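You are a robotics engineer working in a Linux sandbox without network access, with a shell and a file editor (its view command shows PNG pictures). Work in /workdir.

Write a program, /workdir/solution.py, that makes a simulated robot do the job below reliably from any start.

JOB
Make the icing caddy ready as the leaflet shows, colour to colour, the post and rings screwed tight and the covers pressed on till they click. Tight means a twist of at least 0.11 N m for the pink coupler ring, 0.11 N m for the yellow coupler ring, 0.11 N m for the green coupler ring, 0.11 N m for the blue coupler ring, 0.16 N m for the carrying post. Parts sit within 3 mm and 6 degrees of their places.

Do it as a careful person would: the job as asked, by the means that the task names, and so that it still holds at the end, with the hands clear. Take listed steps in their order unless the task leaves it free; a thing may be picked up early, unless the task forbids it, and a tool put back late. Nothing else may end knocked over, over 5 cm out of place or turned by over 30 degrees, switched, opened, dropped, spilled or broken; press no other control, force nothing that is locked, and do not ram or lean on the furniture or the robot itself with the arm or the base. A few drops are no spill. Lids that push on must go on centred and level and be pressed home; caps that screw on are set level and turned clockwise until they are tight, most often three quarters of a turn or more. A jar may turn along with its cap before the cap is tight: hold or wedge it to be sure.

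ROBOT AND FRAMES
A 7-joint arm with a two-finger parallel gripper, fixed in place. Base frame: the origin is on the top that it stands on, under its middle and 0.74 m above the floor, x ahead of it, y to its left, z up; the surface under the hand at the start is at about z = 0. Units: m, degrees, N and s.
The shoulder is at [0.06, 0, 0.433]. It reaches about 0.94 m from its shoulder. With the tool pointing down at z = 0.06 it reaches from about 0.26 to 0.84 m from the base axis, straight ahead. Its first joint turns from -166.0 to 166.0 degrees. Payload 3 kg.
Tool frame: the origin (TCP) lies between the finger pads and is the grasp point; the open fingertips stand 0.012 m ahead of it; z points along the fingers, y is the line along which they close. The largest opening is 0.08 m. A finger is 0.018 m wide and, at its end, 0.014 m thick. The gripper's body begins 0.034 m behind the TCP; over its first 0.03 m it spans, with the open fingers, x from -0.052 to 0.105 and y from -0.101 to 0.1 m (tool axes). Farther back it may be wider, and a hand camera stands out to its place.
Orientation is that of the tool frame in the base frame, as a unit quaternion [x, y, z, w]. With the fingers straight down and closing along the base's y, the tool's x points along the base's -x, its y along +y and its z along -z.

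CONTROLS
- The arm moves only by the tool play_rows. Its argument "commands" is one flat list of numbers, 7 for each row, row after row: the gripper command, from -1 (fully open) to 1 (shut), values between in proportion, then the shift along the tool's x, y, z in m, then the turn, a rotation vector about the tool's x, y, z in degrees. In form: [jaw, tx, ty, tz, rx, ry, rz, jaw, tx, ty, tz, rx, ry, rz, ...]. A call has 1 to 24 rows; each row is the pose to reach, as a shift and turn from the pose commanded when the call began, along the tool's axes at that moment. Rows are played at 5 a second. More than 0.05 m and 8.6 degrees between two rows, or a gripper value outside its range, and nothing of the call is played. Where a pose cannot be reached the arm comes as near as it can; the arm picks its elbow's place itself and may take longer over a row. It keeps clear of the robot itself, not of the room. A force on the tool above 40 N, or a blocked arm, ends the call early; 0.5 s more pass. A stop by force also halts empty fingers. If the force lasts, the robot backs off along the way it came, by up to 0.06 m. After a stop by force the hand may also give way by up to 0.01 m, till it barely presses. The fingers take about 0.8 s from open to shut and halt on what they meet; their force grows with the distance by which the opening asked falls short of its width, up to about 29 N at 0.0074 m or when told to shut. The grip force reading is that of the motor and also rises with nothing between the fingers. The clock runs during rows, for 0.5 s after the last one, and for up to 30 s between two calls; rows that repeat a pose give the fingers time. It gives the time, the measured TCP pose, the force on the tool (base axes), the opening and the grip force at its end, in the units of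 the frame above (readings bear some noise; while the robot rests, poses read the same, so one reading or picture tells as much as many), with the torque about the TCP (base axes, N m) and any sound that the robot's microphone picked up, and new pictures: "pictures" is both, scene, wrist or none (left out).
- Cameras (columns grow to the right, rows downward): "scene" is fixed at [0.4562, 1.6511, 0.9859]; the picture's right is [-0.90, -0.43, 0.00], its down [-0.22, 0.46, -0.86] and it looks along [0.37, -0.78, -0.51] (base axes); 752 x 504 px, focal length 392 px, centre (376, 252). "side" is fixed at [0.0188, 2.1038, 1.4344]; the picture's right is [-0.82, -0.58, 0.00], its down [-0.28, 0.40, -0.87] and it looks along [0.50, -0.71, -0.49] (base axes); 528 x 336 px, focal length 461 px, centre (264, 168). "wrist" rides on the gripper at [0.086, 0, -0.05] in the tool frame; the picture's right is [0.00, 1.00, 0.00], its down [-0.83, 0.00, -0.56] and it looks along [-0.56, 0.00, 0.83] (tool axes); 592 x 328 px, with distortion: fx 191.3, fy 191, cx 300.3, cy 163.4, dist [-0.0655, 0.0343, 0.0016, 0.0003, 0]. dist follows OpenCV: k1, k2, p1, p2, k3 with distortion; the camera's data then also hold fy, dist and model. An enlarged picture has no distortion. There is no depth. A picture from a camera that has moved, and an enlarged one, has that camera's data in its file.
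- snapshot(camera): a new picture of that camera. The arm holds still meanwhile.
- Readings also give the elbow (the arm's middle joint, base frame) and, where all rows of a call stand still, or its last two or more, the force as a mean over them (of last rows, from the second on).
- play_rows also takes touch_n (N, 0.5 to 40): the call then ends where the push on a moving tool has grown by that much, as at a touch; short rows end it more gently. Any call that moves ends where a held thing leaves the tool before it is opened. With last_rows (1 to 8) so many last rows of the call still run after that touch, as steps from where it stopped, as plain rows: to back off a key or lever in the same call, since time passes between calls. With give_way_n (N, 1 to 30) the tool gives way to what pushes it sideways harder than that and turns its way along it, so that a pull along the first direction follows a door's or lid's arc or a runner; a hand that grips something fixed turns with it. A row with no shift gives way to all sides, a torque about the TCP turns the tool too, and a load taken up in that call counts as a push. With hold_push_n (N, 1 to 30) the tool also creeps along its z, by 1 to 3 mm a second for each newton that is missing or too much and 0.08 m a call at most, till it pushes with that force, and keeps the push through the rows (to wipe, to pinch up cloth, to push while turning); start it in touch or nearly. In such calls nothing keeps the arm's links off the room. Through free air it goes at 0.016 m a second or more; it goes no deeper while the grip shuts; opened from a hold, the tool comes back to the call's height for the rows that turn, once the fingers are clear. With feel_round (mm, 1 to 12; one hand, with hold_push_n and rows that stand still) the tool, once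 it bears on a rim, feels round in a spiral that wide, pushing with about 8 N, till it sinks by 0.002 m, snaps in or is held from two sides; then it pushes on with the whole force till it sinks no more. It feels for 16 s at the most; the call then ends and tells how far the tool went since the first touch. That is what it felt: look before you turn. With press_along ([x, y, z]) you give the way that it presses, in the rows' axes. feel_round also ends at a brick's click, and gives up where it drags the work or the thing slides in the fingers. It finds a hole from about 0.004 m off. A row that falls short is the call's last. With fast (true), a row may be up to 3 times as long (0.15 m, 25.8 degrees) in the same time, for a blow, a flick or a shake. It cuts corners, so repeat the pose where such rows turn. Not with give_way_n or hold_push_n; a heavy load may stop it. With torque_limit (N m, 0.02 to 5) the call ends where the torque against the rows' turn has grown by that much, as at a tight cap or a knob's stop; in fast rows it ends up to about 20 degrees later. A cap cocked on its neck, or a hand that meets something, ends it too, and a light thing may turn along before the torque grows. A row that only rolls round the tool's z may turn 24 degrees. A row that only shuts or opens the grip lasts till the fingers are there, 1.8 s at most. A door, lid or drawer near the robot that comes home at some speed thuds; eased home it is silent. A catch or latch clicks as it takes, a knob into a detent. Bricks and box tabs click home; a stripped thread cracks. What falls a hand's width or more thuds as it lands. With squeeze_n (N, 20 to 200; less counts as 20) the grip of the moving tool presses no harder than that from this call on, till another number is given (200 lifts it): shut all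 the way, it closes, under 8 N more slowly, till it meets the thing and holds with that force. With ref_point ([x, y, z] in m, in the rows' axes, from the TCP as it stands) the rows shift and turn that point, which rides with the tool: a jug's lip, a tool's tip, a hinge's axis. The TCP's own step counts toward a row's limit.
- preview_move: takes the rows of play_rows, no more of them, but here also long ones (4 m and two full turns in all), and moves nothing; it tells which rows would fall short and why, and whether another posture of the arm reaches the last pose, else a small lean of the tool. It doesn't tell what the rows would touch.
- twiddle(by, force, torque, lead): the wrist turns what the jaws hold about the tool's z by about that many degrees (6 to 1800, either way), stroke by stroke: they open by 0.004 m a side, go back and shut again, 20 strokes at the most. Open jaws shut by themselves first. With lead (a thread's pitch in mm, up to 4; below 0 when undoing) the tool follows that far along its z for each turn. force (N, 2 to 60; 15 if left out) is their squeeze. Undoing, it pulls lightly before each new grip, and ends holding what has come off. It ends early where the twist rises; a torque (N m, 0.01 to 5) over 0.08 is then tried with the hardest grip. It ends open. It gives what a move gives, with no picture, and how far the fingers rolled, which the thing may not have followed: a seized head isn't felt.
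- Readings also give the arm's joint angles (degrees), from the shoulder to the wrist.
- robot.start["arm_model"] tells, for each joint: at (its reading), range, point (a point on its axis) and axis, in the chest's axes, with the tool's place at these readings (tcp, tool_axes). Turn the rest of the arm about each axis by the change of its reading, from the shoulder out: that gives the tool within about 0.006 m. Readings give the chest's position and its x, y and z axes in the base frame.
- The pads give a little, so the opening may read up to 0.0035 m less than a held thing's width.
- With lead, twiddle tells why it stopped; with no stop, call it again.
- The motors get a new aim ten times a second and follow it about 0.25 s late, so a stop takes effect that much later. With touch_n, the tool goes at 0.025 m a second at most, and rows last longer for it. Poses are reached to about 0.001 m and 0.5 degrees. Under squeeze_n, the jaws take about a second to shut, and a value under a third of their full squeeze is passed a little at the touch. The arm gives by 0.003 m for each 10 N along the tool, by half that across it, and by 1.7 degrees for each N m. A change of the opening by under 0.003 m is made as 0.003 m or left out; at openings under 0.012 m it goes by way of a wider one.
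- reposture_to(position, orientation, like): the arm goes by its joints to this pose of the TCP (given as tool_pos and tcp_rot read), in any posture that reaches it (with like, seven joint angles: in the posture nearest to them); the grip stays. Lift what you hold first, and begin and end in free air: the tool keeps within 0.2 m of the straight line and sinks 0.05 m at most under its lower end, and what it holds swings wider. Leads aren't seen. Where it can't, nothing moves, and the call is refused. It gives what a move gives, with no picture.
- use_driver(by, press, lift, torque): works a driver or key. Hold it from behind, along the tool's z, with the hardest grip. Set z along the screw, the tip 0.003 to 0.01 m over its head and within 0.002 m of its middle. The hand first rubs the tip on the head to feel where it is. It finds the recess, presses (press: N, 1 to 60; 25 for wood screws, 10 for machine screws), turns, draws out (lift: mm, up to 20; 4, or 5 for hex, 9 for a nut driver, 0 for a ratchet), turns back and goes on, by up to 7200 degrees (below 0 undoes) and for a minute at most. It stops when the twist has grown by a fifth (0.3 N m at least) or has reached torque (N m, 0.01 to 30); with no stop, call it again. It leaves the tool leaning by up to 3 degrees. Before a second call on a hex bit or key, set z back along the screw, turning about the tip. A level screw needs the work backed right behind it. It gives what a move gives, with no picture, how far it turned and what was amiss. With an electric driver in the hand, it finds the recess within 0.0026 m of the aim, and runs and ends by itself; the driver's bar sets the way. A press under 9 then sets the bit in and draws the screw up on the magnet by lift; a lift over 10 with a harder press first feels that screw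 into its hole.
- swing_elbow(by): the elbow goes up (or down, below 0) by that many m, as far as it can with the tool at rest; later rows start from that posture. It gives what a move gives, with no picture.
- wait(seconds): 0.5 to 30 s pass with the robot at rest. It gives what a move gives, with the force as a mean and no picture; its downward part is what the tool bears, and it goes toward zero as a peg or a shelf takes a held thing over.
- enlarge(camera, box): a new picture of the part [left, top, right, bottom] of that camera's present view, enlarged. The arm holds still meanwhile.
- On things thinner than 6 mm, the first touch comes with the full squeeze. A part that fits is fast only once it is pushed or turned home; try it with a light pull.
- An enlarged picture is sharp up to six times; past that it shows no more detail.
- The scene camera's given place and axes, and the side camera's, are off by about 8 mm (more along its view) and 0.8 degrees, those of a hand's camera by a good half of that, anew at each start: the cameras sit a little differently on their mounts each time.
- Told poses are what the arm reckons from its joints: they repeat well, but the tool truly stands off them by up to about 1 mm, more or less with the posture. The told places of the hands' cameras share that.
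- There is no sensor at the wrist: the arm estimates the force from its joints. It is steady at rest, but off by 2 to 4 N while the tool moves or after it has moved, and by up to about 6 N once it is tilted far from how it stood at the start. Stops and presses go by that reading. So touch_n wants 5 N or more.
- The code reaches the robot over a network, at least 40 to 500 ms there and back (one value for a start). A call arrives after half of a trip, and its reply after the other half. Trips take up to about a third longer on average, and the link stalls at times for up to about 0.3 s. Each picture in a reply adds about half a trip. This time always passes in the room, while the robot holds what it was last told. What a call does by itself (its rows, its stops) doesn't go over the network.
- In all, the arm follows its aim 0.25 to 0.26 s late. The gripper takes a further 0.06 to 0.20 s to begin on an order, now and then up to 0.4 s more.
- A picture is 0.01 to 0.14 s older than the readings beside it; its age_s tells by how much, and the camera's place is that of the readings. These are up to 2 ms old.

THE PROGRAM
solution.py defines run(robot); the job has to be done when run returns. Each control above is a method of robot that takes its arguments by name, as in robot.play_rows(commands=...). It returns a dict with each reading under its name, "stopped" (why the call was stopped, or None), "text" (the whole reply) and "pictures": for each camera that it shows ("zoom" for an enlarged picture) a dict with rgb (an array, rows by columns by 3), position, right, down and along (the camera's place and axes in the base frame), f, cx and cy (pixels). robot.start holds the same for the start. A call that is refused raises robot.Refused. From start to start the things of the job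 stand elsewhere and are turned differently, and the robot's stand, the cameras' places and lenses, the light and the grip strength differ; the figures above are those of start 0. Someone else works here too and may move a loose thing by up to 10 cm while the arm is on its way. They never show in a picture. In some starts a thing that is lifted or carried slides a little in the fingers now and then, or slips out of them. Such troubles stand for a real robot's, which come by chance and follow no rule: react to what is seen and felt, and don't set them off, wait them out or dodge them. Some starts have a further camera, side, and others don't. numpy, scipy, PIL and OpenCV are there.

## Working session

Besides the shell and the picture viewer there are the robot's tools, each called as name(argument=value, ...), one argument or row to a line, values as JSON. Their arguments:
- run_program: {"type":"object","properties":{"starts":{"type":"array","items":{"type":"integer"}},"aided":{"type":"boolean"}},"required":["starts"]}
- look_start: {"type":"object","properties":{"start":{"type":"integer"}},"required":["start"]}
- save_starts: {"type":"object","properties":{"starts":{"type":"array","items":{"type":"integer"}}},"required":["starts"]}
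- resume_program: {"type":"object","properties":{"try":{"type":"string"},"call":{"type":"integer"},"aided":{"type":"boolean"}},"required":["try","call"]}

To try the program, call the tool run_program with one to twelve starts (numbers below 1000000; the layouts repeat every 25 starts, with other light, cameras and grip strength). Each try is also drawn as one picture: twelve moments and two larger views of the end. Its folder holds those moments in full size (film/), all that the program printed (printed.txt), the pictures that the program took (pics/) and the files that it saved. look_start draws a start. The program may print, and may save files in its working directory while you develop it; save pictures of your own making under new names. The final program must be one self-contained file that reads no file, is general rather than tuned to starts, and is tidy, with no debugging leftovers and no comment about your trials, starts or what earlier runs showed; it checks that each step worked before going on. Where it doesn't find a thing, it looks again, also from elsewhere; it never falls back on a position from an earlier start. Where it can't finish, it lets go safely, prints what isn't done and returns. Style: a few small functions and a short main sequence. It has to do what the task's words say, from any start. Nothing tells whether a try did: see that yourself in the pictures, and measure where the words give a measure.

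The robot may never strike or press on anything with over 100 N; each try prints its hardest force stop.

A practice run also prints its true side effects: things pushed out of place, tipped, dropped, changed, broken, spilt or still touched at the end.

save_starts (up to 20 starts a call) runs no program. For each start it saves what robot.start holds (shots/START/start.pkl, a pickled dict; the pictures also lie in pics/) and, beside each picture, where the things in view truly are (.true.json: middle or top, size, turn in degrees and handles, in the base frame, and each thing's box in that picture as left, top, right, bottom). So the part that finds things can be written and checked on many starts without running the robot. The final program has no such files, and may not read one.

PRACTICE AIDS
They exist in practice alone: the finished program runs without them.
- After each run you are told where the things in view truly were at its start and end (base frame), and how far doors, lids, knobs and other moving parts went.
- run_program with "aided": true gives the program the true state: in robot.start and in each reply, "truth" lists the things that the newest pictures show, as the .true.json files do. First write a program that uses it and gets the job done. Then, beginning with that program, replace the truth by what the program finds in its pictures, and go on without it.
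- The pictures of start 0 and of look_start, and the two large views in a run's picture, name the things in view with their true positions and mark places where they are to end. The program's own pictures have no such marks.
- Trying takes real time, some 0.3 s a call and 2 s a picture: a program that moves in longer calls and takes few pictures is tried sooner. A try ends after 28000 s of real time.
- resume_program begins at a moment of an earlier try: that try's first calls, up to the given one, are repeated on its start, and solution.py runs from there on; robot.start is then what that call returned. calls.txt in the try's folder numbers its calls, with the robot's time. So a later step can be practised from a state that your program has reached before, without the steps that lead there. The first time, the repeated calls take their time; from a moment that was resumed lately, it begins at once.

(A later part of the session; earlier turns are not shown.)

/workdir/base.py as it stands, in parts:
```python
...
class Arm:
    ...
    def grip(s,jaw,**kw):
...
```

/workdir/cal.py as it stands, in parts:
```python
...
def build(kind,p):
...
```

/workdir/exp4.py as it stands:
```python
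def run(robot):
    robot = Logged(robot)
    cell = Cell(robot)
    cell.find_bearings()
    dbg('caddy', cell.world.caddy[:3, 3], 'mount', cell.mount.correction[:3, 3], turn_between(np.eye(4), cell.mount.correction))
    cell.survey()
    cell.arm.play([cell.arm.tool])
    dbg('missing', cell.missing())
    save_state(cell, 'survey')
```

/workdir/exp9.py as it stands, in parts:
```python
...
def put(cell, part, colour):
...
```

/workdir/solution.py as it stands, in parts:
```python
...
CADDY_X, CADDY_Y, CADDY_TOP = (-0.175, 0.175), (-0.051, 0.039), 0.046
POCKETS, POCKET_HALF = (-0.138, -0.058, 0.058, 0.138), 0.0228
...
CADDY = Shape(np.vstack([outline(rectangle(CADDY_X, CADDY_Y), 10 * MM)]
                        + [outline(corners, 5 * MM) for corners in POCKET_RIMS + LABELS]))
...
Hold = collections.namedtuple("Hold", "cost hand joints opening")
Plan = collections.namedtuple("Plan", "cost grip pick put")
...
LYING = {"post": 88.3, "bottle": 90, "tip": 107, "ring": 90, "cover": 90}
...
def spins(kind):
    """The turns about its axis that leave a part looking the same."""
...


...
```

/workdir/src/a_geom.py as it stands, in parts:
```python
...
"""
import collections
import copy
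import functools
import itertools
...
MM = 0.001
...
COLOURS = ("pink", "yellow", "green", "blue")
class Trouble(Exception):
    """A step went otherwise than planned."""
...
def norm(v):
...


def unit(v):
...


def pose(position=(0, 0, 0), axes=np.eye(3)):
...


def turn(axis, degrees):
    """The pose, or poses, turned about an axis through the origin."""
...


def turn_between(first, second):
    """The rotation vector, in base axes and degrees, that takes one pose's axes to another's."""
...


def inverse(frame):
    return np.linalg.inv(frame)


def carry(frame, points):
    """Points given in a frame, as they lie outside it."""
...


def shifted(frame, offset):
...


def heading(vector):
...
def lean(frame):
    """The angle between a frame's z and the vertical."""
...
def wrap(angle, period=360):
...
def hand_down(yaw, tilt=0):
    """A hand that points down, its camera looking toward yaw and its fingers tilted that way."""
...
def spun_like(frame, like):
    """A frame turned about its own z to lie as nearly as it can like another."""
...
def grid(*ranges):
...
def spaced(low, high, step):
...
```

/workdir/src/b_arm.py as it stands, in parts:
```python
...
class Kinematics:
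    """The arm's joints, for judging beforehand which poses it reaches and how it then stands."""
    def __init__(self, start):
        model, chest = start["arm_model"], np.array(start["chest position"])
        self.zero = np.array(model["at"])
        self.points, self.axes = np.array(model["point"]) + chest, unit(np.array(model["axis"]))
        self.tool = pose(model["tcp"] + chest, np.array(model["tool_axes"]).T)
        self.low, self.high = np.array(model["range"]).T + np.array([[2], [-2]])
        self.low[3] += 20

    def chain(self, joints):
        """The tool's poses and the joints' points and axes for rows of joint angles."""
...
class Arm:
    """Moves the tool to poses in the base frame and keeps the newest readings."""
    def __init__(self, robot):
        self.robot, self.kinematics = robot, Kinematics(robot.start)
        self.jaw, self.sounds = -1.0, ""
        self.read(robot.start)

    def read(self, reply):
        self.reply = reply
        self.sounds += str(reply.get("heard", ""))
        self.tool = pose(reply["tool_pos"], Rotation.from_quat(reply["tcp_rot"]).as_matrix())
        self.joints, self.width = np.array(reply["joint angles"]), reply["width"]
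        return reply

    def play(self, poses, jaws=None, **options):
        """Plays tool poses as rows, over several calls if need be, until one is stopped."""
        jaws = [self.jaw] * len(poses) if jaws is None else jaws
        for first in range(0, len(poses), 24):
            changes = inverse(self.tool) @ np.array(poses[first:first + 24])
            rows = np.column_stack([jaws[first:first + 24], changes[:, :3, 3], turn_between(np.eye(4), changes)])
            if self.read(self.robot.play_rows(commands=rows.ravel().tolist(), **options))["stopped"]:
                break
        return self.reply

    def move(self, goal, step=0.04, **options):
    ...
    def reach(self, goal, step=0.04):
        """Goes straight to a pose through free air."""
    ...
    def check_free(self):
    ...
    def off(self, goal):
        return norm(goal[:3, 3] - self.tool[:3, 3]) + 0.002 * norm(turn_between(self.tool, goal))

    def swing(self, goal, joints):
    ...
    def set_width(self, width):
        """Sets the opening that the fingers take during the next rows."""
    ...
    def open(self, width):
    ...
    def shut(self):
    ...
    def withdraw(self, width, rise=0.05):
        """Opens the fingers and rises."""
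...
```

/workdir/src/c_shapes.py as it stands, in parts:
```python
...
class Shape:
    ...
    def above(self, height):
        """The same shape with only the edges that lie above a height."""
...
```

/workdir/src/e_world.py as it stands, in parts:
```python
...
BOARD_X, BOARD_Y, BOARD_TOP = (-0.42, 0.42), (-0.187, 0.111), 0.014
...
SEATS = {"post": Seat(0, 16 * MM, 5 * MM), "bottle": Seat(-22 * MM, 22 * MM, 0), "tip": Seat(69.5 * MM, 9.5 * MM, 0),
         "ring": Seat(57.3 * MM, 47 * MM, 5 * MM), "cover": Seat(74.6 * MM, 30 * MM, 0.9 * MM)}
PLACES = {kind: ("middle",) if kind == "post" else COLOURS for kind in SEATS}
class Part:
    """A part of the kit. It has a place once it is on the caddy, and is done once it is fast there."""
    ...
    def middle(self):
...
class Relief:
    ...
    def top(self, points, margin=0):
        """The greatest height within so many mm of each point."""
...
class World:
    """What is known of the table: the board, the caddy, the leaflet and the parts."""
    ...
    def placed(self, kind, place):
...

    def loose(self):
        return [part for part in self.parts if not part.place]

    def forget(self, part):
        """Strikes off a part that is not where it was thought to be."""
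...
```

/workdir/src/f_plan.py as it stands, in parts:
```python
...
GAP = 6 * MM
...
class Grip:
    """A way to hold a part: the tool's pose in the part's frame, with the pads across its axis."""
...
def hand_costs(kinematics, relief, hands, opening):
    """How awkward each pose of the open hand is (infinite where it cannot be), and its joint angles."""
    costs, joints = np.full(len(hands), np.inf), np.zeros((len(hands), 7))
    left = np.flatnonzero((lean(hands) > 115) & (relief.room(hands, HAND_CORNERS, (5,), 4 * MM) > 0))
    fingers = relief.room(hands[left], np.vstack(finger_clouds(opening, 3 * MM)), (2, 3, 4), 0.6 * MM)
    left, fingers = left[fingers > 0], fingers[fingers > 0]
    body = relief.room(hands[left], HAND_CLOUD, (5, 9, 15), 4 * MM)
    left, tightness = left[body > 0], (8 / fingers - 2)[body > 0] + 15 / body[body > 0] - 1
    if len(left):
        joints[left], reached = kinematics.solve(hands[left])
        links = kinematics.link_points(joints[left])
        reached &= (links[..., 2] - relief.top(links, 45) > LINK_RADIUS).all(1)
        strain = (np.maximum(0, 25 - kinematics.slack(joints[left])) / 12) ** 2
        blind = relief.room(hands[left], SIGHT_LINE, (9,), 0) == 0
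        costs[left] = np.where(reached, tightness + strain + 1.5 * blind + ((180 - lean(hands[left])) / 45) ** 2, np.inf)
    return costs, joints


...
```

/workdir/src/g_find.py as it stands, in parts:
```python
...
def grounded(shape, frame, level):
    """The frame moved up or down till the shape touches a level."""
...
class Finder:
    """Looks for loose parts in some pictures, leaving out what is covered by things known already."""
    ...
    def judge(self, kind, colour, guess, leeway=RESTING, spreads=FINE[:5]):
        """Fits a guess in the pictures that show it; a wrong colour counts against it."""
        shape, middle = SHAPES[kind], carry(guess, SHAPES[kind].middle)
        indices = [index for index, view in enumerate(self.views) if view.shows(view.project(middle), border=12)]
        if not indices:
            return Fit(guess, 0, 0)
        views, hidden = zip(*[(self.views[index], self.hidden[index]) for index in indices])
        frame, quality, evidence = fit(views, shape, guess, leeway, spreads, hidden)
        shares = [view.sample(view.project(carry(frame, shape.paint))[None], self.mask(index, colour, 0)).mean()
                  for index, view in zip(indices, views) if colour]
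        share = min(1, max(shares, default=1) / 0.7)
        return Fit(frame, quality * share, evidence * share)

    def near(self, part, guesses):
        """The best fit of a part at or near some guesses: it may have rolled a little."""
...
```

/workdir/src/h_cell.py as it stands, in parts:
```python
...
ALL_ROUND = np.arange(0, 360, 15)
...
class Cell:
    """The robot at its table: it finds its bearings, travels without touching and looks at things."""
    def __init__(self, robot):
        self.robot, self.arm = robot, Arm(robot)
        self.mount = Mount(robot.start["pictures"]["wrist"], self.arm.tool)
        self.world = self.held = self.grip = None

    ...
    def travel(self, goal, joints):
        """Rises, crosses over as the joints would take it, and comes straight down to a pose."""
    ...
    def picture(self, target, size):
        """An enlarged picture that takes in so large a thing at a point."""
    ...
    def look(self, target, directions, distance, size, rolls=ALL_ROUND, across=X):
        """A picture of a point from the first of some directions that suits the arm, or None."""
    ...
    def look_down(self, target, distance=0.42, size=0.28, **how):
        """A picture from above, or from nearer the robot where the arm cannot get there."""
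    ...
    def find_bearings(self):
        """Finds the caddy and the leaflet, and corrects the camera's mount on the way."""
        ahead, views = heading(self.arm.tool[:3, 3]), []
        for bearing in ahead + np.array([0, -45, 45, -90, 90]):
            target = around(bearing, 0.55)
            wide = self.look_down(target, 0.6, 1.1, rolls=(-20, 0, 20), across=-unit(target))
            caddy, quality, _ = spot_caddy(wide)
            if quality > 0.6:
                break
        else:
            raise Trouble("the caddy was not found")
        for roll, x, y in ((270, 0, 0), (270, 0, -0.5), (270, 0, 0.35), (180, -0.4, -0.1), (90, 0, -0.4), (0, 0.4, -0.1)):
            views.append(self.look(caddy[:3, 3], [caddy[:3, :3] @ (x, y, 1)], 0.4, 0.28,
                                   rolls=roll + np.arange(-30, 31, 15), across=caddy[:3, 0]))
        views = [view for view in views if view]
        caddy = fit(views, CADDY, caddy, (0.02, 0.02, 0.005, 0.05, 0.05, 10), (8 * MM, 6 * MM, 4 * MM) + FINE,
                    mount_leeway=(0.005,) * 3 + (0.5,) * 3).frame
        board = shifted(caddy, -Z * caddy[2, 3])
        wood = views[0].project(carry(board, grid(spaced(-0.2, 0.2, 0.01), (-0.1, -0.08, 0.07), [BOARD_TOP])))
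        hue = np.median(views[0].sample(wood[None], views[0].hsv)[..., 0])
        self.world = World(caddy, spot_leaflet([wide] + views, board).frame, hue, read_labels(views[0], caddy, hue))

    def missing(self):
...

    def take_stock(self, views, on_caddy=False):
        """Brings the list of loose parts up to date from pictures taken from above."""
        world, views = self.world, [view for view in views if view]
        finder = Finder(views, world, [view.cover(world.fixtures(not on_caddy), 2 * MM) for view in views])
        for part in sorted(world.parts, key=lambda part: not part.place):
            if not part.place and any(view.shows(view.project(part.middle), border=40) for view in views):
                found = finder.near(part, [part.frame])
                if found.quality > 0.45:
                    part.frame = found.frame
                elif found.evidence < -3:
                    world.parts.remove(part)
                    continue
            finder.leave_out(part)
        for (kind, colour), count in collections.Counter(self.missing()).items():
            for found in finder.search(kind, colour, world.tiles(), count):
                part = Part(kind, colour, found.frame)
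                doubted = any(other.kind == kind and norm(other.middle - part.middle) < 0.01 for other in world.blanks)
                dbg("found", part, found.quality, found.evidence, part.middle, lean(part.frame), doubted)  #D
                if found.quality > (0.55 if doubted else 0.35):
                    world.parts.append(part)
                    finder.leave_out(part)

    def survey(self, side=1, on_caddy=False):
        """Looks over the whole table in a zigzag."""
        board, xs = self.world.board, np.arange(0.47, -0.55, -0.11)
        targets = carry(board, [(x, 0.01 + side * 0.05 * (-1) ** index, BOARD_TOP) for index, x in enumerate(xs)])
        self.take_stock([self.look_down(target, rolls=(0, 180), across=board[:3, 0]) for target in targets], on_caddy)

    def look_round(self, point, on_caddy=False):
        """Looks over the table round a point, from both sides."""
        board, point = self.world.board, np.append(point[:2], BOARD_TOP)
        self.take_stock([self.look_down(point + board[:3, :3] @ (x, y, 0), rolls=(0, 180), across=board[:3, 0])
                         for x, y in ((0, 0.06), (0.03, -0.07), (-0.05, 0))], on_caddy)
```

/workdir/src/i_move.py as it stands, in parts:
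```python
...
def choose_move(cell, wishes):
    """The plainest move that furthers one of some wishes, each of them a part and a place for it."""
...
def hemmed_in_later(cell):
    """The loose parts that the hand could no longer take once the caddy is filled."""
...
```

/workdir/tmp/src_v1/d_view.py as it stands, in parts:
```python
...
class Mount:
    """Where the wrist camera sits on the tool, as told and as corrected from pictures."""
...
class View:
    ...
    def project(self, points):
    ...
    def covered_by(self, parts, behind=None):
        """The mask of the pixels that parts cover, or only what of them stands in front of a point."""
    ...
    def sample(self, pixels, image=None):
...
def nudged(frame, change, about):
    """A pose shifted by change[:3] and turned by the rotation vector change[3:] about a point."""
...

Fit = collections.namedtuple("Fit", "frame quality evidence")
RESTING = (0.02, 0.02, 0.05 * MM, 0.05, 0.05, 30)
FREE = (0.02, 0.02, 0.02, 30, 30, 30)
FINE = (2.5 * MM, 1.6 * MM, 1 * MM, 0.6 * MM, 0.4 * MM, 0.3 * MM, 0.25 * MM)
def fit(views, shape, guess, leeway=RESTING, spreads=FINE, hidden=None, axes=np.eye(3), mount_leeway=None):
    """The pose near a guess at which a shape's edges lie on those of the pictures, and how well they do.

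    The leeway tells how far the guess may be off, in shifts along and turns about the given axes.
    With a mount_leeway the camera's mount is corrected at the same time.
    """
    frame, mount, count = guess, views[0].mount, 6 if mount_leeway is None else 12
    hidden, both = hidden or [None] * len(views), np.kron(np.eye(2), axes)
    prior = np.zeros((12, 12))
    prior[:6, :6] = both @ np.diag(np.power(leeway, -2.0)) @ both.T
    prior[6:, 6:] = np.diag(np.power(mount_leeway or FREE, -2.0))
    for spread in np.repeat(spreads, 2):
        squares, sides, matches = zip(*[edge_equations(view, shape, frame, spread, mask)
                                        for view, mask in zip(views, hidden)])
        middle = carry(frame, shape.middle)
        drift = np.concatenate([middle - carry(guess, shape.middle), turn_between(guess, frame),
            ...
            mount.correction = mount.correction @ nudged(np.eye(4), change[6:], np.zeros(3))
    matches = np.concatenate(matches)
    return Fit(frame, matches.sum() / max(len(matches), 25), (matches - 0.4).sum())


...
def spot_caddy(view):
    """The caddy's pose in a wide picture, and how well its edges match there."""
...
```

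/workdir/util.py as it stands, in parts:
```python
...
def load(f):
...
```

```bash
cd /workdir && cat > src/j_hand.py <<'EOF'


# ---------------------------------------------------------------- picking up and putting down

def in_front_of(world, view, part):
    """The mask of the other parts that stand between the camera and a part."""
    others = [other for other in world.parts if other is not part and not (other.place and other.place == part.place)]
    return view.covered_by(others, part.middle)


def refit(cell, part, view):
    """Fits a loose part anew in a close picture, either way round if that is in doubt."""
    finder = Finder([view], cell.world, [in_front_of(cell.world, view, part)])
    other_way = part.frame @ pose(part.shape.middle) @ turn(Y, 180) @ pose(-part.shape.middle)
    found = finder.near(part, [part.frame] + [other_way] * part.doubtful)
    dbg("refit", part, found.quality, found.evidence, (carry(found.frame, part.shape.middle) - part.middle) * 1e3, turn_between(part.frame, found.frame))  #D
    if found.quality > 0.4:
        round_from_above = part.kind != "bottle" and abs(found.frame[2, 2]) > 0.95
        part.frame, part.doubtful = spun_like(found.frame, part.frame) if round_from_above else found.frame, False
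    elif found.evidence < -3:
        cell.world.forget(part)
        raise Trouble(f"the {part} is no longer where it was")


def look_into(cell, part):
    """Looks along a lying part's axis to see at which end its mouth is."""
    axis = unit(part.frame[:3, 2] * [1, 1, 0])
    directions = [Z + slant * sign * axis for slant in (0.9, 0.6) for sign in (-1, 1)]
    if view := cell.look(part.middle, directions, 0.22, 0.1, across=np.cross(axis, Z)):
        refit(cell, part, view)
    part.doubtful = False


def check_room(cell, hand, planned):
    """Makes sure that there is room for a hand pose that a picture has corrected."""
    relief, change = cell.world.relief([cell.held]), apart(hand, planned.hand)
    if change > 0.06 or change > 6 * MM and np.isinf(hand_costs(cell.arm.kinematics, relief, hand[None], planned.opening)[0]):
        raise Trouble("things lie otherwise than was planned for")


def pick(cell, plan):
    """Takes a last look at a part from just above it, and grips it."""
    arm, part, expected = cell.arm, plan.part, plan.part.frame
    arm.set_width(plan.pick.opening)
    cell.travel(shifted(plan.pick.hand, Z * 0.055), plan.pick.joints)
    refit(cell, part, cell.picture(part.middle, part.shape.length + 0.05))
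    hand = part.frame @ inverse(expected) @ plan.pick.hand
    check_room(cell, hand, plan.pick)
    arm.reach(shifted(hand, Z * 0.03))
    arm.move(hand, touch_n=9)
    if arm.off(hand) > 4 * MM:
        raise Trouble(f"the hand met something on its way down to the {part}")
    cell.grip = shifted(plan.grip.inverse, (inverse(arm.tool) @ hand)[:3, 3] * [1, 0, 1])
    arm.shut()
    if not arm.holds(plan.grip.width):
        raise Trouble(f"the fingers did not get the {part}")
    cell.held, cell.plan = part, plan


def see_grip(cell, view):
    """Finds how the held part sits in the fingers: it may have slid or swung down."""
    part, expected, across = cell.held, view.tool @ cell.grip, view.tool[:3, 1]
    down = unit(np.cross(across, np.cross(across, Z)))
    axes, leeway = np.column_stack([np.cross(across, down), across, down]), (1.5 * MM, MM, 4 * MM, 0.5, 8, 0.5)
    hidden = view.covered_by([other for other in cell.world.parts if other is not part], view.tool[:3, 3])
    fits = []
    for slides, swings in (((0, 4), (0,)), ((0, 4, 8, 12), (-24, -12, 0, 12, 24))):
        guesses = [nudged(expected, np.append(slide * MM * down, swing * across), view.tool[:3, 3])
                   for slide, swing in grid(slides, swings)]
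        fits += [fit([view], part.shape, guess, leeway, FINE, [hidden], axes) for guess in guesses]
        found = max(fits, key=lambda one: one.evidence)
        if found.quality > 0.6:
            break
    dbg("grip", part, found.quality, found.evidence, (carry(found.frame, part.shape.middle) - carry(expected, part.shape.middle)) * 1e3, turn_between(expected, found.frame))  #D
    if found.quality < 0.35 or not cell.arm.holds(cell.plan.grip.width):
        raise Trouble(f"the {part} has shifted in the fingers")
    cell.grip, part.frame = inverse(view.tool) @ found.frame, found.frame


def let_go(cell):
    cell.held.frame, cell.held = cell.arm.tool @ cell.grip, None
    cell.arm.withdraw(cell.plan.put.opening)


def set_down(cell, plan):
    """Puts the held part down on the free spot that a plan ends at."""
    arm, part, goal = cell.arm, cell.held, plan.put.hand @ plan.grip.inverse
    cell.travel(shifted(plan.put.hand, Z * 0.03), plan.put.joints)
    see_grip(cell, cell.picture(carry(arm.tool @ cell.grip, part.shape.middle), part.shape.length + 0.04))
    hand = goal @ inverse(cell.grip)
    check_room(cell, hand, plan.put)
    arm.reach(shifted(hand, Z * 8 * MM))
    arm.move(shifted(hand, -Z * MM), 2 * MM, touch_n=7)
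    let_go(cell)
    tilt = LYING[part.kind] if lean(goal) > 60 else 0
    across, anchor = np.cross(Z, goal[:3, 2]) if tilt else goal[:3, 1], part.shape.middle * bool(tilt)
    resting = pose(carry(goal, anchor)) @ turn(Z, heading(across) - 90) @ turn(Y, tilt) @ pose(-anchor)
    part.frame = grounded(part.shape, resting, cell.world.floor.top(carry(goal, anchor)))


def empty_hand(cell):
    """Puts a part that is still held back where it came from, and leaves the hand open and clear."""
    arm, part = cell.arm, cell.held
    if part and arm.holds(cell.plan.grip.width):
        hand, before = cell.plan.pick.hand, cell.plan.pick.hand @ cell.plan.grip.inverse
        arm.move(shifted(arm.tool, Z * 0.02))
        cell.travel(shifted(hand, Z * 0.03), cell.plan.pick.joints)
        arm.move(hand, 3 * MM, touch_n=7)
        let_go(cell)
        part.frame = before
    else:
        if part:
            part.frame, cell.held = arm.tool @ cell.grip, None
            cell.world.forget(part)
        arm.withdraw(arm.width + 2 * GAP * (arm.jaw == 1))
EOF
cat > src/k_seat.py <<'EOF'


# ---------------------------------------------------------------- putting parts in their places

SUPPORTS = {"tip": "bottle", "ring": "tip", "cover": "tip"}

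# For what is screwed: how high above its foot and how wide it is gripped, its thread's pitch in mm,
# and the twist in N m that counts as tight.
Thread = collections.namedtuple("Thread", "height width pitch twist")
THREADS = {"post": Thread(116 * MM, 32 * MM, 1.25, 0.16), "ring": Thread(20.5 * MM, 35 * MM, 2.5, 0.11)}


def see_placed(world, view, part, guess, leeway):
    """Fits as much of a part on the caddy as shows above its pocket or its ring."""
    ring = part.kind == "tip" and world.placed("ring", part.place)
    level = ring.frame[2, 3] + ring.shape.length if ring else CADDY_TOP
    shape = part.shape.above(level + 2 * MM - guess[2, 3])
    return fit([view], shape, guess, leeway, FINE, [in_front_of(world, view, part)])


def see_home(world, view, kind, place):
    """A part's home as a picture shows it, by the edges of what the part goes on."""
    if kind not in SUPPORTS:
        found = fit([view], CADDY, world.caddy, (2 * MM, 2 * MM, MM, 0.05, 0.05, 0.2), FINE, [view.covered_by(world.parts)])
        dbg("caddy", found.quality, found.evidence, (found.frame - world.caddy)[:3, 3] * 1e3)  #D
        if found.evidence < -8:
            raise Trouble("the caddy is not where it was")
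        return found.frame @ inverse(world.caddy) @ world.home(kind, place)
    support = world.placed(SUPPORTS[kind], place)
    found = see_placed(world, view, support, support.frame, (1.5 * MM, 1.5 * MM, 0.2 * MM, 0.2, 0.2, 2))
    dbg("support", support, found.quality, found.evidence, (found.frame - support.frame)[:3, 3] * 1e3)  #D
    if found.evidence < -8:
        support.done = False
        raise Trouble(f"the {support} is not in its place")
    if found.evidence > 3:
        world.align(place, found.frame)
    return world.home(kind, place)


def hand_for(cell, goal):
    """The tool's pose that brings the held part to a pose, turning it as little as may be."""
    now, square = cell.arm.tool @ cell.grip, goal @ spins("bottle")
    goal = square[norm(turn_between(now, square)).argmin()] if cell.held.kind == "bottle" else spun_like(goal, now)
    return goal @ inverse(cell.grip)


def lower_onto(cell, plan):
    """Lines the held part up over its place, lowers it till it rests there and lets go."""
    arm, part, seat = cell.arm, cell.held, SEATS[plan.part.kind]
    entry = Z * (seat.entry - seat.rest)
    cell.travel(shifted(plan.put.hand, entry + Z * 16 * MM), plan.put.joints)
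    view = cell.picture((arm.tool @ cell.grip)[:3, 3], part.shape.length + 0.08)
    see_grip(cell, view)
    hand = hand_for(cell, shifted(see_home(cell.world, view, part.kind, plan.place), Z * seat.rest))
    check_room(cell, hand, plan.put)
    arm.reach(shifted(hand, entry + Z * 5 * MM))
    arm.sounds = ""
    arm.move(shifted(hand, -Z * 5 * MM), 3 * MM, touch_n=7)
    dbg("touch", (arm.tool - hand)[:3, 3] * 1e3, arm.reply["ft_force"])  #D
    if (arm.tool - hand)[2, 3] > 4 * MM:
        arm.play([arm.tool] * 3, hold_push_n=8, feel_round=4, press_along=(-arm.tool[2, :3]).tolist())
        dbg("felt", (arm.tool - hand)[:3, 3] * 1e3)  #D
    if (arm.tool - hand)[2, 3] > 4 * MM:
        arm.move(shifted(arm.tool, entry))
        raise Trouble(f"the {part} did not go into its place")
    part.place = plan.place
    let_go(cell)


def views_of(cell, point, size):
    """Pictures of a point on the caddy: from where the hand is, and then from other sides."""
    yield cell.picture(point, size)
    axes = cell.world.caddy[:3, :3]
    for side in (1, -1):
        directions = [axes @ (x, side * y, 1) for y in (0.6, 0.3) for x in (0, -0.3, 0.3)]
        if view := cell.look(point, directions, 0.25, size, across=axes[:, 0]):
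            yield view


def inspect(cell, part):
    """Makes sure that a part stands upright at its place, and tells how far above its home."""
    world, rest = cell.world, SEATS[part.kind].rest
    home = spun_like(world.home(part.kind, part.place), part.frame)
    for view in views_of(cell, carry(home, part.shape.middle), part.shape.length + 0.05):
        fits = [see_placed(world, view, part, shifted(home, Z * height), (3 * MM, 3 * MM, 3 * MM, 3, 3, 3))
                for height in {0, rest}]
        found = max(fits, key=lambda one: one.evidence)
        *aside, height = (found.frame - home)[:3, 3]
        dbg("seated", part, found.quality, found.evidence, (found.frame - home)[:3, 3] * 1e3, lean(found.frame))  #D
        if found.quality > 0.45 and norm(aside) < 3.5 * MM and -3 * MM < height < rest + 3 * MM and lean(found.frame) < 5:
            part.frame = spun_like(shifted(home, Z * np.clip(height, 0, rest)), found.frame)
            world.align(part.place, found.frame)
            return height
    part.place, part.done, part.frame = None, False, found.frame
    if found.quality < 0.45:
        world.forget(part)
    raise Trouble(f"the {part} is not in its place")


def free_turn(cell, hand, opening):
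    """The pose and joints from which the open hand can turn farthest clockwise, and by how much."""
    hands = hand @ turn(Z, np.arange(0, 360, 7.5))
    costs, joints = hand_costs(cell.arm.kinematics, cell.world.relief(), hands, opening)
    goes_on = np.isfinite(costs + np.roll(costs, -1)) & (np.abs(joints - np.roll(joints, -1, 0))[:, 6] < 20)
    steps = np.cumprod([np.roll(goes_on, -count) for count in range(36)], 0).sum(0)
    if steps.max() < 4:
        raise Trouble("there is no room to turn")
    first = np.argmax(steps - np.abs(joints - cell.arm.joints).sum(1) / 1000 - np.minimum(costs, 9) / 20)
    return hands[first], joints[first], 7.5 * steps[first]


def turn_back(arm, start, opening):
    """Opens, turns back to the start of a stroke and grips again. Tells how long the stroke was."""
    angle = wrap(-turn_between(start, arm.tool)[2] - 135) + 135
    arm.set_width(opening)
    poses = [arm.tool, *start @ turn(Z, spaced(angle, 0, 22)), start, start, start]
    arm.play(poses, [arm.jaw] * (len(poses) - 2) + [1, 1])
    arm.jaw = 1.0
    arm.check_free()
    return angle


def twist_felt(arm, opening):
    """Turns on slowly and opens: tells how much twist the part bore."""
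    borne = arm.play(arm.tool @ turn(Z, [5, 10, 15, 20, 25, 25]))["ft_torque"][2]
    arm.open(opening)
    dbg("twist", borne - arm.reply["ft_torque"][2])  #D
    return borne - arm.reply["ft_torque"][2]


def screw(cell, part):
    """Turns a part clockwise, stroke by stroke, till it bears the twist that is asked for."""
    arm, thread, home = cell.arm, THREADS[part.kind], cell.world.home(part.kind, part.place)
    opening, to_go = thread.width + 9 * MM, 360 * SEATS[part.kind].rest / (thread.pitch * MM)
    start, joints, stroke = free_turn(cell, pose([*part.frame[:2, 3], home[2, 3] + thread.height]) @ hand_down(0), opening)
    arm.set_width(opening)
    cell.travel(start, joints)
    arm.shut()
    while to_go > -720 and arm.holds(thread.width):
        stopped = arm.play(arm.tool @ turn(Z, spaced(0, stroke, 15)[1:]), hold_push_n=4, torque_limit=0.25)["stopped"]
        to_go -= max(turn_back(arm, start, opening), 30)
        dbg("screw", part, stroke, to_go)  #D
        if stopped or to_go < -45:
            if twist_felt(arm, opening) > thread.twist + 0.04:
                return arm.withdraw(opening)
            turn_back(arm, start, opening)
    raise Trouble(f"the {part} did not get tight")


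def press(cell, part):
    """Presses a cover down with the shut fingertips till it clicks."""
    arm = cell.arm
    hands = pose(carry(part.frame, Z * part.shape.length) + Z * 18 * MM) @ hand_down(ALL_ROUND)
    costs, joints = hand_costs(arm.kinematics, cell.world.relief(), hands, 0)
    best = np.argmin(costs + np.abs(joints - arm.joints).sum(1) / 150)
    arm.set_width(0)
    cell.travel(hands[best], joints[best])
    for depth in np.arange(10, 26, 2.5) * MM:
        if home := "snap" in arm.sounds or arm.reply["ft_force"][2] > 32:
            break
        arm.move(shifted(hands[best], -Z * depth), 2 * MM)
    dbg("pressed", part, depth, arm.sounds, arm.reply["ft_force"])  #D
    arm.reach(shifted(hands[best], Z * 0.02))
    arm.open(0.05)
    if not home:
        raise Trouble(f"the {part} did not click")


def make_fast(cell, part):
    """Checks that a part sits in its place, and screws or presses it home if it is of that kind."""
    inspect(cell, part)
    if SEATS[part.kind].rest:
        (press if part.kind == "cover" else screw)(cell, part)
        if inspect(cell, part) > 2.5 * MM:
            raise Trouble(f"the {part} stands too high")
    part.done = True
EOF
cat > src/l_main.py <<'EOF'


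# ---------------------------------------------------------------- the job

MOST_STEPS, MOST_TROUBLES = 150, 30


def find_missing(cell):
    """Looks over the whole table, from one side and then from the other, while parts are missing."""
    for side in (1, -1):
        if cell.missing():
            cell.survey(side)


def carry_out(cell, plan):
    dbg("PLAN", plan.part, plan.place, plan.cost, plan.grip.tilt, plan.grip.width, plan.pick.opening, plan.part.middle, lean(plan.part.frame))  #D
    if plan.part.doubtful and 60 < lean(plan.part.frame) < 120:
        return look_into(cell, plan.part)
    pick(cell, plan)
    (lower_onto if plan.place else set_down)(cell, plan)


def next_plan(cell, kind, places):
    """A move toward filling one of some places with a kind of part, or None."""
    world = cell.world
    if kind == "post" and (plan := choose_move(cell, [(part, None) for part in hemmed_in_later(cell)])):
        return plan
    if all(part.kind != kind for part in world.loose()):
        find_missing(cell)
    parts = sorted((part for part in world.loose() if part.kind == kind),
                   key=lambda part: (lean(part.frame) < 45, norm(part.middle - world.caddy[:3, 3])))
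    return choose_move(cell, [(part, part.colour or places[0]) for part in parts])


def take_step(cell):
    """Does the next thing that is due in the leaflet's order. Tells whether there is more to do."""
    world = cell.world
    for kind, places in PLACES.items():
        parts = {place: world.placed(kind, place) for place in places}
        if unfinished := [part for part in parts.values() if part and not part.done]:
            make_fast(cell, unfinished[0])
            return True
        if empty := [place for place in places if not parts[place]]:
            if plan := next_plan(cell, kind, empty):
                carry_out(cell, plan)
            return plan is not None
    look_over(cell)
    return False


def look_over(cell):
    """Takes the hand well clear of the caddy and checks that all still stands."""
    world = cell.world
    cell.look(world.caddy[:3, 3] + Z * 0.08, [world.caddy[:3, :3] @ (0, y, 1) for y in (0.4, 0.2, 0)], 0.36, 0.3,
              rolls=(90, 270), across=world.caddy[:3, 0])
    for part in [part for part in world.parts if part.kind in ("post", "cover")]:
        inspect(cell, part)


def recover(cell):
    """Gets the hand empty after a trouble and looks at how things now lie there."""
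    cell.arm.kinematics.shunned.append(cell.arm.aim)
    empty_hand(cell)
    cell.look_round(cell.arm.tool[:3, 3])
    find_missing(cell)


def assemble(cell):
    """Takes step after step, recovering from troubles, till all is done or nothing more can be."""
    troubles, upset = 0, False
    for _ in range(MOST_STEPS):
        try:
            save_state(cell, "step", upset=upset)  #D
            if upset:
                recover(cell)
            elif cell.world is None:
                cell.find_bearings()
                find_missing(cell)
            elif not take_step(cell):
                return
            upset = False
        except (Trouble, cell.robot.Refused) as trouble:
            dbg("TROUBLE", trouble)  #D
            print("Trouble:", trouble)
            troubles, upset = troubles + 1, cell.world is not None
            if troubles > MOST_TROUBLES:
                return


def left_undone(world):
    return [f"{kind} ({place})" for kind, places in PLACES.items() for place in places
            if not (world and (part := world.placed(kind, place)) and part.done)]


def run(robot):
    robot = Logged(robot)  #D
    cell = Cell(robot)
    cell = resumed(cell)  #D
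    assemble(cell)
    if undone := left_undone(cell.world):
        with contextlib.suppress(Trouble, robot.Refused):
            empty_hand(cell)
        print("Not done:", ", ".join(undone))
    else:
        print("The caddy is ready.")
EOF
python3 - <<'EOF'
import re
def sub(path, old, new, count=1):
    s = open(path).read()
    assert old in s, (path, old)
    open(path, 'w').write(s.replace(old, new, count))
sub('src/a_geom.py', 'import collections\n', 'import collections\nimport contextlib\n')
sub('src/a_geom.py', 'def inverse(frame):', '''def apart(first, second):
    """How far apart two poses are; a degree counts as 2 mm."""
    return norm((second - first)[..., :3, 3]) + 2 * MM * norm(turn_between(first, second))


def inverse(frame):''')
sub('src/b_arm.py', "        self.low[3] += 20\n", "        self.low[3] += 20\n        self.shunned = []\n")
sub('src/b_arm.py', '''        self.sounds += str(reply.get("heard", ""))''', '''        self.sounds += reply["text"].partition("heard:")[2]''')
sub('src/b_arm.py', '''        self.read(robot.start)

''', '''        self.read(robot.start)
        self.aim = self.tool

''')
sub('src/b_arm.py', '''        jaws = [self.jaw] * len(poses) if jaws is None else jaws
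''', '''        jaws, self.aim = jaws or [self.jaw] * len(poses), poses[-1]
''')
sub('src/b_arm.py', '''        return norm(goal[:3, 3] - self.tool[:3, 3]) + 0.002 * norm(turn_between(self.tool, goal))
''', '''        return apart(self.tool, goal)

    def holds(self, width):
        return -4.5 * MM < self.width - width < 2 * MM
''')
sub('src/d_view.py', '''Fit = collections.namedtuple("Fit", "frame quality evidence")
''', '''class Fit:
    """A shape's pose, the share of its edges that pictures bear out, and how much speaks for it."""

    def __init__(self, frame, matches):
        self.frame, self.matches = frame, matches
        self.quality, self.evidence = matches.sum() / max(len(matches), 25), (matches - 0.4).sum()


''')
sub('src/d_view.py', '''    matches = np.concatenate(matches)
    return Fit(frame, matches.sum() / max(len(matches), 25), (matches - 0.4).sum())''', '''    return Fit(frame, np.concatenate(matches))''')
sub('src/g_find.py', "return Fit(guess, 0, 0)", "return Fit(guess, np.zeros(0))")
sub('src/g_find.py', '''        frame, quality, evidence = fit(views, shape, guess, leeway, spreads, hidden)
        shares = [view.sample(view.project(carry(frame, shape.paint))[None]''', '''        found = fit(views, shape, guess, leeway, spreads, hidden)
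        shares = [view.sample(view.project(carry(found.frame, shape.paint))[None]''')
sub('src/g_find.py', '''        share = min(1, max(shares, default=1) / 0.7)
        return Fit(frame, quality * share, evidence * share)''', '''        return Fit(found.frame, found.matches * min(1, max(shares, default=1) / 0.7))''')
sub('src/h_cell.py', '''            caddy, quality, _ = spot_caddy(wide)
            if quality > 0.6:
                break
        else:
            raise Trouble("the caddy was not found")
''', '''            if wide and (found := spot_caddy(wide)).quality > 0.6:
                break
        else:
            raise Trouble("the caddy was not found")
        caddy = found.frame
''')
sub('src/h_cell.py', "self.world = self.held = self.grip = None", "self.world = self.held = self.grip = self.plan = None")
sub('src/h_cell.py', '''    def survey(self, side=1, on_caddy=False):
        """Looks over the whole table in a zigzag."""
        board, xs = self.world.board, np.arange(0.47, -0.55, -0.11)
        targets = carry(board, [(x, 0.01 + side * 0.05 * (-1) ** index, BOARD_TOP) for index, x in enumerate(xs)])
        self.take_stock([self.look_down(target, rolls=(0, 180), across=board[:3, 0]) for target in targets], on_caddy)

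    def look_round(self, point, on_caddy=False):
        """Looks over the table round a point, from both sides."""
        board, point = self.world.board, np.append(point[:2], BOARD_TOP)
        self.take_stock([self.look_down(point + board[:3, :3] @ (x, y, 0), rolls=(0, 180), across=board[:3, 0])
                         for x, y in ((0, 0.06), (0.03, -0.07), (-0.05, 0))], on_caddy)''', '''    def scan(self, middle, offsets):
        """Takes stock from above some points of the board; after a loss also of what lies on the caddy."""
        axes = self.world.board[:3, :3]
        targets = [[*middle[:2], BOARD_TOP] + axes[:, :2] @ offset for offset in offsets]
        views = [view for target in targets if (view := self.look_down(target, rolls=(0, 180), across=axes[:, 0]))]
        self.take_stock(views, on_caddy=False)
        if self.missing() and self.world.blanks:
            self.take_stock(views, on_caddy=True)

    def survey(self, side):
        """Looks over the whole table in a zigzag."""
        xs = np.arange(0.47, -0.55, -0.11)
        self.scan(self.world.board[:3, 3], [(x, 0.01 + side * 0.05 * (-1) ** index) for index, x in enumerate(xs)])

    def look_round(self, point):
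        self.scan(point, [(0, 0.06), (0.03, -0.07), (-0.05, 0)])''')
sub('src/h_cell.py', '''    def take_stock(self, views, on_caddy=False):''', '''    def take_stock(self, views, on_caddy):''')
sub('src/h_cell.py', '''        world, views = self.world, [view for view in views if view]
''', '''        world = self.world
''')
sub('src/e_world.py', '''    def loose(self):''', '''    def align(self, place, frame):
        """Moves all the parts at a place sideways to where one of them was seen."""
        for part in self.parts:
            if part.place == place:
                part.frame = shifted(part.frame, (frame - part.frame)[:3, 3] * [1, 1, 0])

    def loose(self):''')
sub('src/f_plan.py', '''        costs[left] = np.where(reached, tightness + strain + 1.5 * blind + ((180 - lean(hands[left])) / 45) ** 2, np.inf)
''', '''        slant = ((180 - lean(hands[left])) / 45) ** 2
        failed = sum(apart(hands[left], other) < 0.08 for other in kinematics.shunned)
        costs[left] = np.where(reached, tightness + strain + slant + 1.5 * blind + 2 * failed, np.inf)
''')
EOF
cat > dev.py <<'EOF'


# ---- development helpers
import pickle, time, base64, zlib
np.set_printoptions(precision=2, suppress=True, linewidth=200)
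_T0 = time.time()
def dbg(*a):
    with open('log.txt', 'a') as f:
        print('%6.0f' % (time.time() - _T0), *['%.3g' % x if isinstance(x, (float, np.floating)) else x for x in a], file=f)
class Logged:
    def __init__(self, robot):
        self._r, self.start, self.Refused, self.n = robot, robot.start, robot.Refused, 0
    def __getattr__(self, name):
        def call(**k):
            self.n += 1
            short = {a: b for a, b in k.items() if a not in ('commands', 'position', 'orientation', 'like', 'box', 'camera')}
            if 'commands' in k:
                c = np.array(k['commands']).reshape(-1, 7); short = f"{len(c)}r j{c[-1,0]:.2f} {(c[-1,1:4]*1e3).round(1)} {c[-1,4:].round(1)} {short or ''}"
            try: r = getattr(self._r, name)(**k)
            except self.Refused as e:
                dbg(f'#{self.n}', name, short, 'REFUSED', e); raise
            if name == 'enlarge': dbg(f'#{self.n} pic'); return r
            extra = [l for l in r['text'].split('\n') if not l.split(':')[0].strip() in ('clock','tool_pos','tcp_rot','ft_force','ft_torque','width','finger_force','joint angles','elbow','chest position','chest axes',"joints allow a turn about the tool's z of")]
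            dbg(f'#{self.n}', name[:4], short, '-> t%.1f' % r['clock'], (np.array(r['tool_pos'])*1e3).round(1), 'F', r['ft_force'], 'T', r['ft_torque'], 'w%.1f' % (r['width']*1e3), 'q', np.round(r['joint angles']).astype(int), ' | '.join(extra))
            return r
        return call
def _plain(p): return {k: v for k, v in p.__dict__.items() if k != 'shape'}
def save_state(cell, name, **more):
    w = cell.world
    if w is None or cell.robot is None: return
    a, p = cell.arm, cell.plan
    st = dict(kin=a.kinematics.__dict__, mount=cell.mount.__dict__, jaw=a.jaw, sounds=a.sounds, aim=a.aim, tool=a.tool, joints=a.joints, width=a.width, caddy=w.caddy, leaflet=w.leaflet, hue=w.hue, pockets=w.pockets, n=cell.robot.n,
              parts=[_plain(q) for q in w.parts], blanks=[_plain(q) for q in w.blanks], held=w.parts.index(cell.held) if cell.held else None, grip=cell.grip, more=more,
              plan=p and (p.cost, (p.grip.frame, p.grip.width, p.grip.tilt, p.grip.cost), tuple(p.pick), tuple(p.put), p.place))
    pickle.dump(st, open(f'state_{cell.robot.n:04d}.pkl', 'wb')); dbg('STATE', cell.robot.n)
def load_state(cls, robot, st):
    cell = cls.__new__(cls); cell.robot = robot
    arm = cell.arm = Arm.__new__(Arm); arm.robot = robot; arm.kinematics = Kinematics.__new__(Kinematics); arm.kinematics.__dict__ = {'shunned': [], **st['kin']}
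    arm.jaw, arm.sounds, arm.aim, arm.tool, arm.joints, arm.width = [st.get(k) for k in ('jaw', 'sounds', 'aim', 'tool', 'joints', 'width')]
    if robot is not None:
        robot.n = st['n']; arm.sounds = arm.sounds or ''
        arm.read(robot.start if 'tool_pos' in robot.start else robot.wait(seconds=0.5))
    cell.mount = Mount.__new__(Mount); cell.mount.__dict__ = st['mount']
    w = cell.world = World(st['caddy'], st['leaflet'], st['hue'], st.get('pockets', dict(zip(COLOURS, POCKETS))))
    for name in ('parts', 'blanks'):
        for d in st.get(name, []):
            p = Part(d['kind'], d['colour'], d['frame']); p.__dict__.update(d); getattr(w, name).append(p)
    cell.held = None if st['held'] is None else w.parts[st['held']]; cell.grip = st['grip']; p = st.get('plan')
    cell.plan = p and Plan(p[0], cell.held, Grip(*p[1]), Hold(*p[2]), Hold(*p[3]), p[4])
    return cell
STATE = None
def resumed(robot):
    if STATE is None: return Cell(robot)
    cell = load_state(Cell, robot, STATE)
    if STATE['more'].get('upset'): recover(cell)
    return cell
EOF
python3 - <<'EOF'
s=open('/workdir/src/l_main.py').read()
s=s.replace("    cell = Cell(robot)\n    cell = resumed(cell)  #D\n","    cell = resumed(robot)  #F cell = Cell(robot)\n")
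open('/workdir/src/l_main.py','w').write(s)
EOF
cat > res.sh <<'EOF'
#!/bin/bash
# res.sh statefile [exp.py] : build with embedded state
cat src/[a-z]_*.py dev.py > solution.py
python3 -c "
import base64,zlib,sys
print('STATE = pickle.loads(zlib.decompress(base64.b64decode(%r)))'%base64.b64encode(zlib.compress(open('$1','rb').read())))" >> solution.py
[ -n "$2" ] && cat $2 >> solution.py
true
EOF
cat > final.sh <<'EOF'
#!/bin/bash
# final build: strips "#D" lines, replaces "#F" lines
cat src/[a-z]_*.py | grep -v '#D$' | sed -E 's/^( *).*#F (.*)$/\1\2/' > ${1:-solution.py}
EOF
chmod +x final.sh
cat > t4.py <<'EOF'
# offline walk-through of the planner: t4.py STATE...
import time,sys,pickle,solution
from solution import *
solution.dbg=lambda *a:None
for f in sys.argv[1:]:
  cell=load_state(Cell,None,pickle.load(open(f,'rb'))); W=cell.world; print(f,cell.missing())
  solution.find_missing=lambda c:None
  for step in range(60):
    todo=[(k,[p for p in ps if not W.placed(k,p)]) for k,ps in PLACES.items()]; todo=[t for t in todo if t[1]]
    if not todo: print('  all placed in',step,'moves'); break
    t=time.time(); pl=next_plan(cell,*todo[0]); t=time.time()-t
    if not pl: print('  STUCK',todo[0],[(str(p),p.middle,lean(p.frame)) for p in W.loose() if p.kind==todo[0][0]]); break
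    p=pl.part; g=pl.put.hand@pl.grip.inverse
    if not pl.place or pl.cost>5 or t>8: print('  %-13s r%.2f lean%4.0f -> %-6s cost %4.1f tilt %4d w %d/%d pick lean %2.0f put lean %2.0f/%3.0f %.1fs'%(p,norm(p.middle),lean(p.frame),pl.place,pl.cost,pl.grip.tilt,pl.grip.width*1e3,pl.pick.opening*1e3,180-lean(pl.pick.hand),180-lean(pl.put.hand),lean(g),t),flush=True)
    if pl.place: p.place=pl.place; p.frame=W.home(p.kind,p.place); continue
    tilt=LYING[p.kind] if lean(g)>60 else 0
    across, anchor = np.cross(Z, g[:3, 2]) if tilt else g[:3, 1], p.shape.middle * bool(tilt)
    p.frame=grounded(p.shape,pose(carry(g, anchor)) @ turn(Z, heading(across) - 90) @ turn(Y, tilt) @ pose(-anchor),W.floor.top(carry(g,anchor)))
EOF
./build.sh src/[a-z]_*.py dev.py && ls runs/007_start0/*.pkl && time python3 t4.py runs/007_start0/state*.pkl
```

```text
runs/007_start0/state_0052_survey.pkl
runs/007_start0/state_0052_survey.pkl []
  green cover   r0.47 lean  90 -> None   cost  2.3 tilt   90 w 28/40 pick lean  0 put lean  0/ 90 11.9s
  post          r0.74 lean  88 -> None   cost  5.5 tilt  -82 w 12/24 pick lean  6 put lean  6/ 88 9.9s
  tip           r0.89 lean 107 -> None   cost 13.2 tilt -127 w 20/56 pick lean 20 put lean 20/107 1.4s
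  tip           r0.69 lean 107 -> None   cost  7.2 tilt  -75 w 20/32 pick lean 32 put lean 51/ 24 1.3s
  blue ring     r0.47 lean  90 -> blue   cost  6.6 tilt   60 w 35/47 pick lean 33 put lean 60/  0 0.4s
  all placed in 21 moves
real	0m58.004s
user	0m52.570s
sys	0m3.887s
```

```bash
cd /workdir && sed -i 's/^solution.dbg=lambda \*a:None/import os\nsolution.dbg=(lambda *a:print("       ",*a)) if os.environ.get("V") else (lambda *a:None)/; s/if not pl.place or pl.cost>5 or t>8:/if os.environ.get("V") or not pl.place or pl.cost>5 or t>8:/' t4.py && V=1 python3 t4.py runs/007_start0/state*.pkl
```

```text
runs/007_start0/state_0052_survey.pkl []
        options green cover None 0.006 [np.float64(7.3)]
  green cover   r0.47 lean  90 -> None   cost  2.3 tilt   90 w 28/40 pick lean  0 put lean  0/ 90 11.4s
        options post middle 0.006 [np.float64(14.5)]
  post          r0.74 lean  88 -> None   cost  5.5 tilt  -82 w 12/24 pick lean  6 put lean  6/ 88 10.2s
        options post middle 0.006 [np.float64(3.3)]
  post          r0.67 lean  88 -> middle cost  3.3 tilt   45 w 32/44 pick lean 43 put lean 45/  0 6.7s
        options blue bottle blue 0.006 [np.float64(1.2)]
  blue bottle   r0.56 lean   0 -> blue   cost  1.2 tilt    0 w 25/37 pick lean  0 put lean  0/  0 4.8s
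        options yellow bottle yellow 0.006 [np.float64(1.9)]
  yellow bottle r0.63 lean   0 -> yellow cost  1.9 tilt   -7 w 25/37 pick lean  7 put lean  7/  0 1.2s
        options green bottle green 0.006 [np.float64(1.9)]
  green bottle  r0.73 lean   0 -> green  cost  1.9 tilt   -7 w 25/37 pick lean  7 put lean  8/  0 1.1s
        options pink bottle pink 0.006 [np.float64(1.2)]
  pink bottle   r0.83 lean   0 -> pink   cost  1.2 tilt    0 w 25/37 pick lean  0 put lean  0/  0 1.5s
        options tip pink 0.006 [np.float64(1.4)]
  tip           r0.71 lean   0 -> pink   cost  1.4 tilt    0 w 20/32 pick lean  0 put lean  0/  0 2.9s
        options tip yellow 0.006 [np.float64(1.4)]
  tip           r0.72 lean   0 -> yellow cost  1.4 tilt    0 w 20/32 pick lean  0 put lean  0/  0 2.5s
        options tip green 0.006 [np.float64(1.4)]
  tip           r0.72 lean   0 -> green  cost  1.4 tilt    0 w 20/32 pick lean  0 put lean  0/  0 2.7s
        options tip None 0.018000000000000002 [np.float64(22.2)]
  tip           r0.89 lean 107 -> None   cost 13.2 tilt -127 w 20/56 pick lean 20 put lean 20/107 1.8s
        options tip blue 0.006 [np.float64(11.2), np.float64(12.3)]
  tip           r0.69 lean 107 -> None   cost  7.2 tilt  -75 w 20/32 pick lean 32 put lean 51/ 24 1.3s
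        options tip blue 0.006 [np.float64(1.4)]
  tip           r0.70 lean   0 -> blue   cost  1.4 tilt    0 w 20/32 pick lean  0 put lean  0/  0 2.6s
        options blue ring blue 0.006 [np.float64(6.6)]
  blue ring     r0.47 lean  90 -> blue   cost  6.6 tilt   60 w 35/47 pick lean 33 put lean 60/  0 0.4s
        options pink ring pink 0.006 [np.float64(1.0)]
  pink ring     r0.49 lean   0 -> pink   cost  1.0 tilt    0 w 35/47 pick lean  0 put lean  0/  0 0.4s
        options yellow ring yellow 0.006 [np.float64(1.7)]
  yellow ring   r0.60 lean   0 -> yellow cost  1.7 tilt    0 w 35/47 pick lean  0 put lean  0/  0 1.1s
        options green ring green 0.006 [np.float64(1.7)]
  green ring    r0.76 lean   0 -> green  cost  1.7 tilt    0 w 35/47 pick lean  0 put lean  0/  0 1.0s
        options yellow cover yellow 0.006 [np.float64(4.1)]
  yellow cover  r0.47 lean  90 -> yellow cost  4.1 tilt   52 w 28/40 pick lean 37 put lean 52/  0 0.4s
        options pink cover pink 0.006 [np.float64(4.3)]
  pink cover    r0.71 lean  90 -> pink   cost  4.3 tilt   60 w 28/40 pick lean 30 put lean 60/  0 0.4s
        options green cover green 0.006 [np.float64(3.5)]
  green cover   r0.61 lean  90 -> green  cost  3.5 tilt   45 w 28/40 pick lean 45 put lean 45/  0 0.4s
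        options blue cover blue 0.006 [np.float64(3.3)]
  blue cover    r0.50 lean  90 -> blue   cost  3.3 tilt   45 w 28/40 pick lean 45 put lean 45/  0 0.6s
  all placed in 21 moves
```

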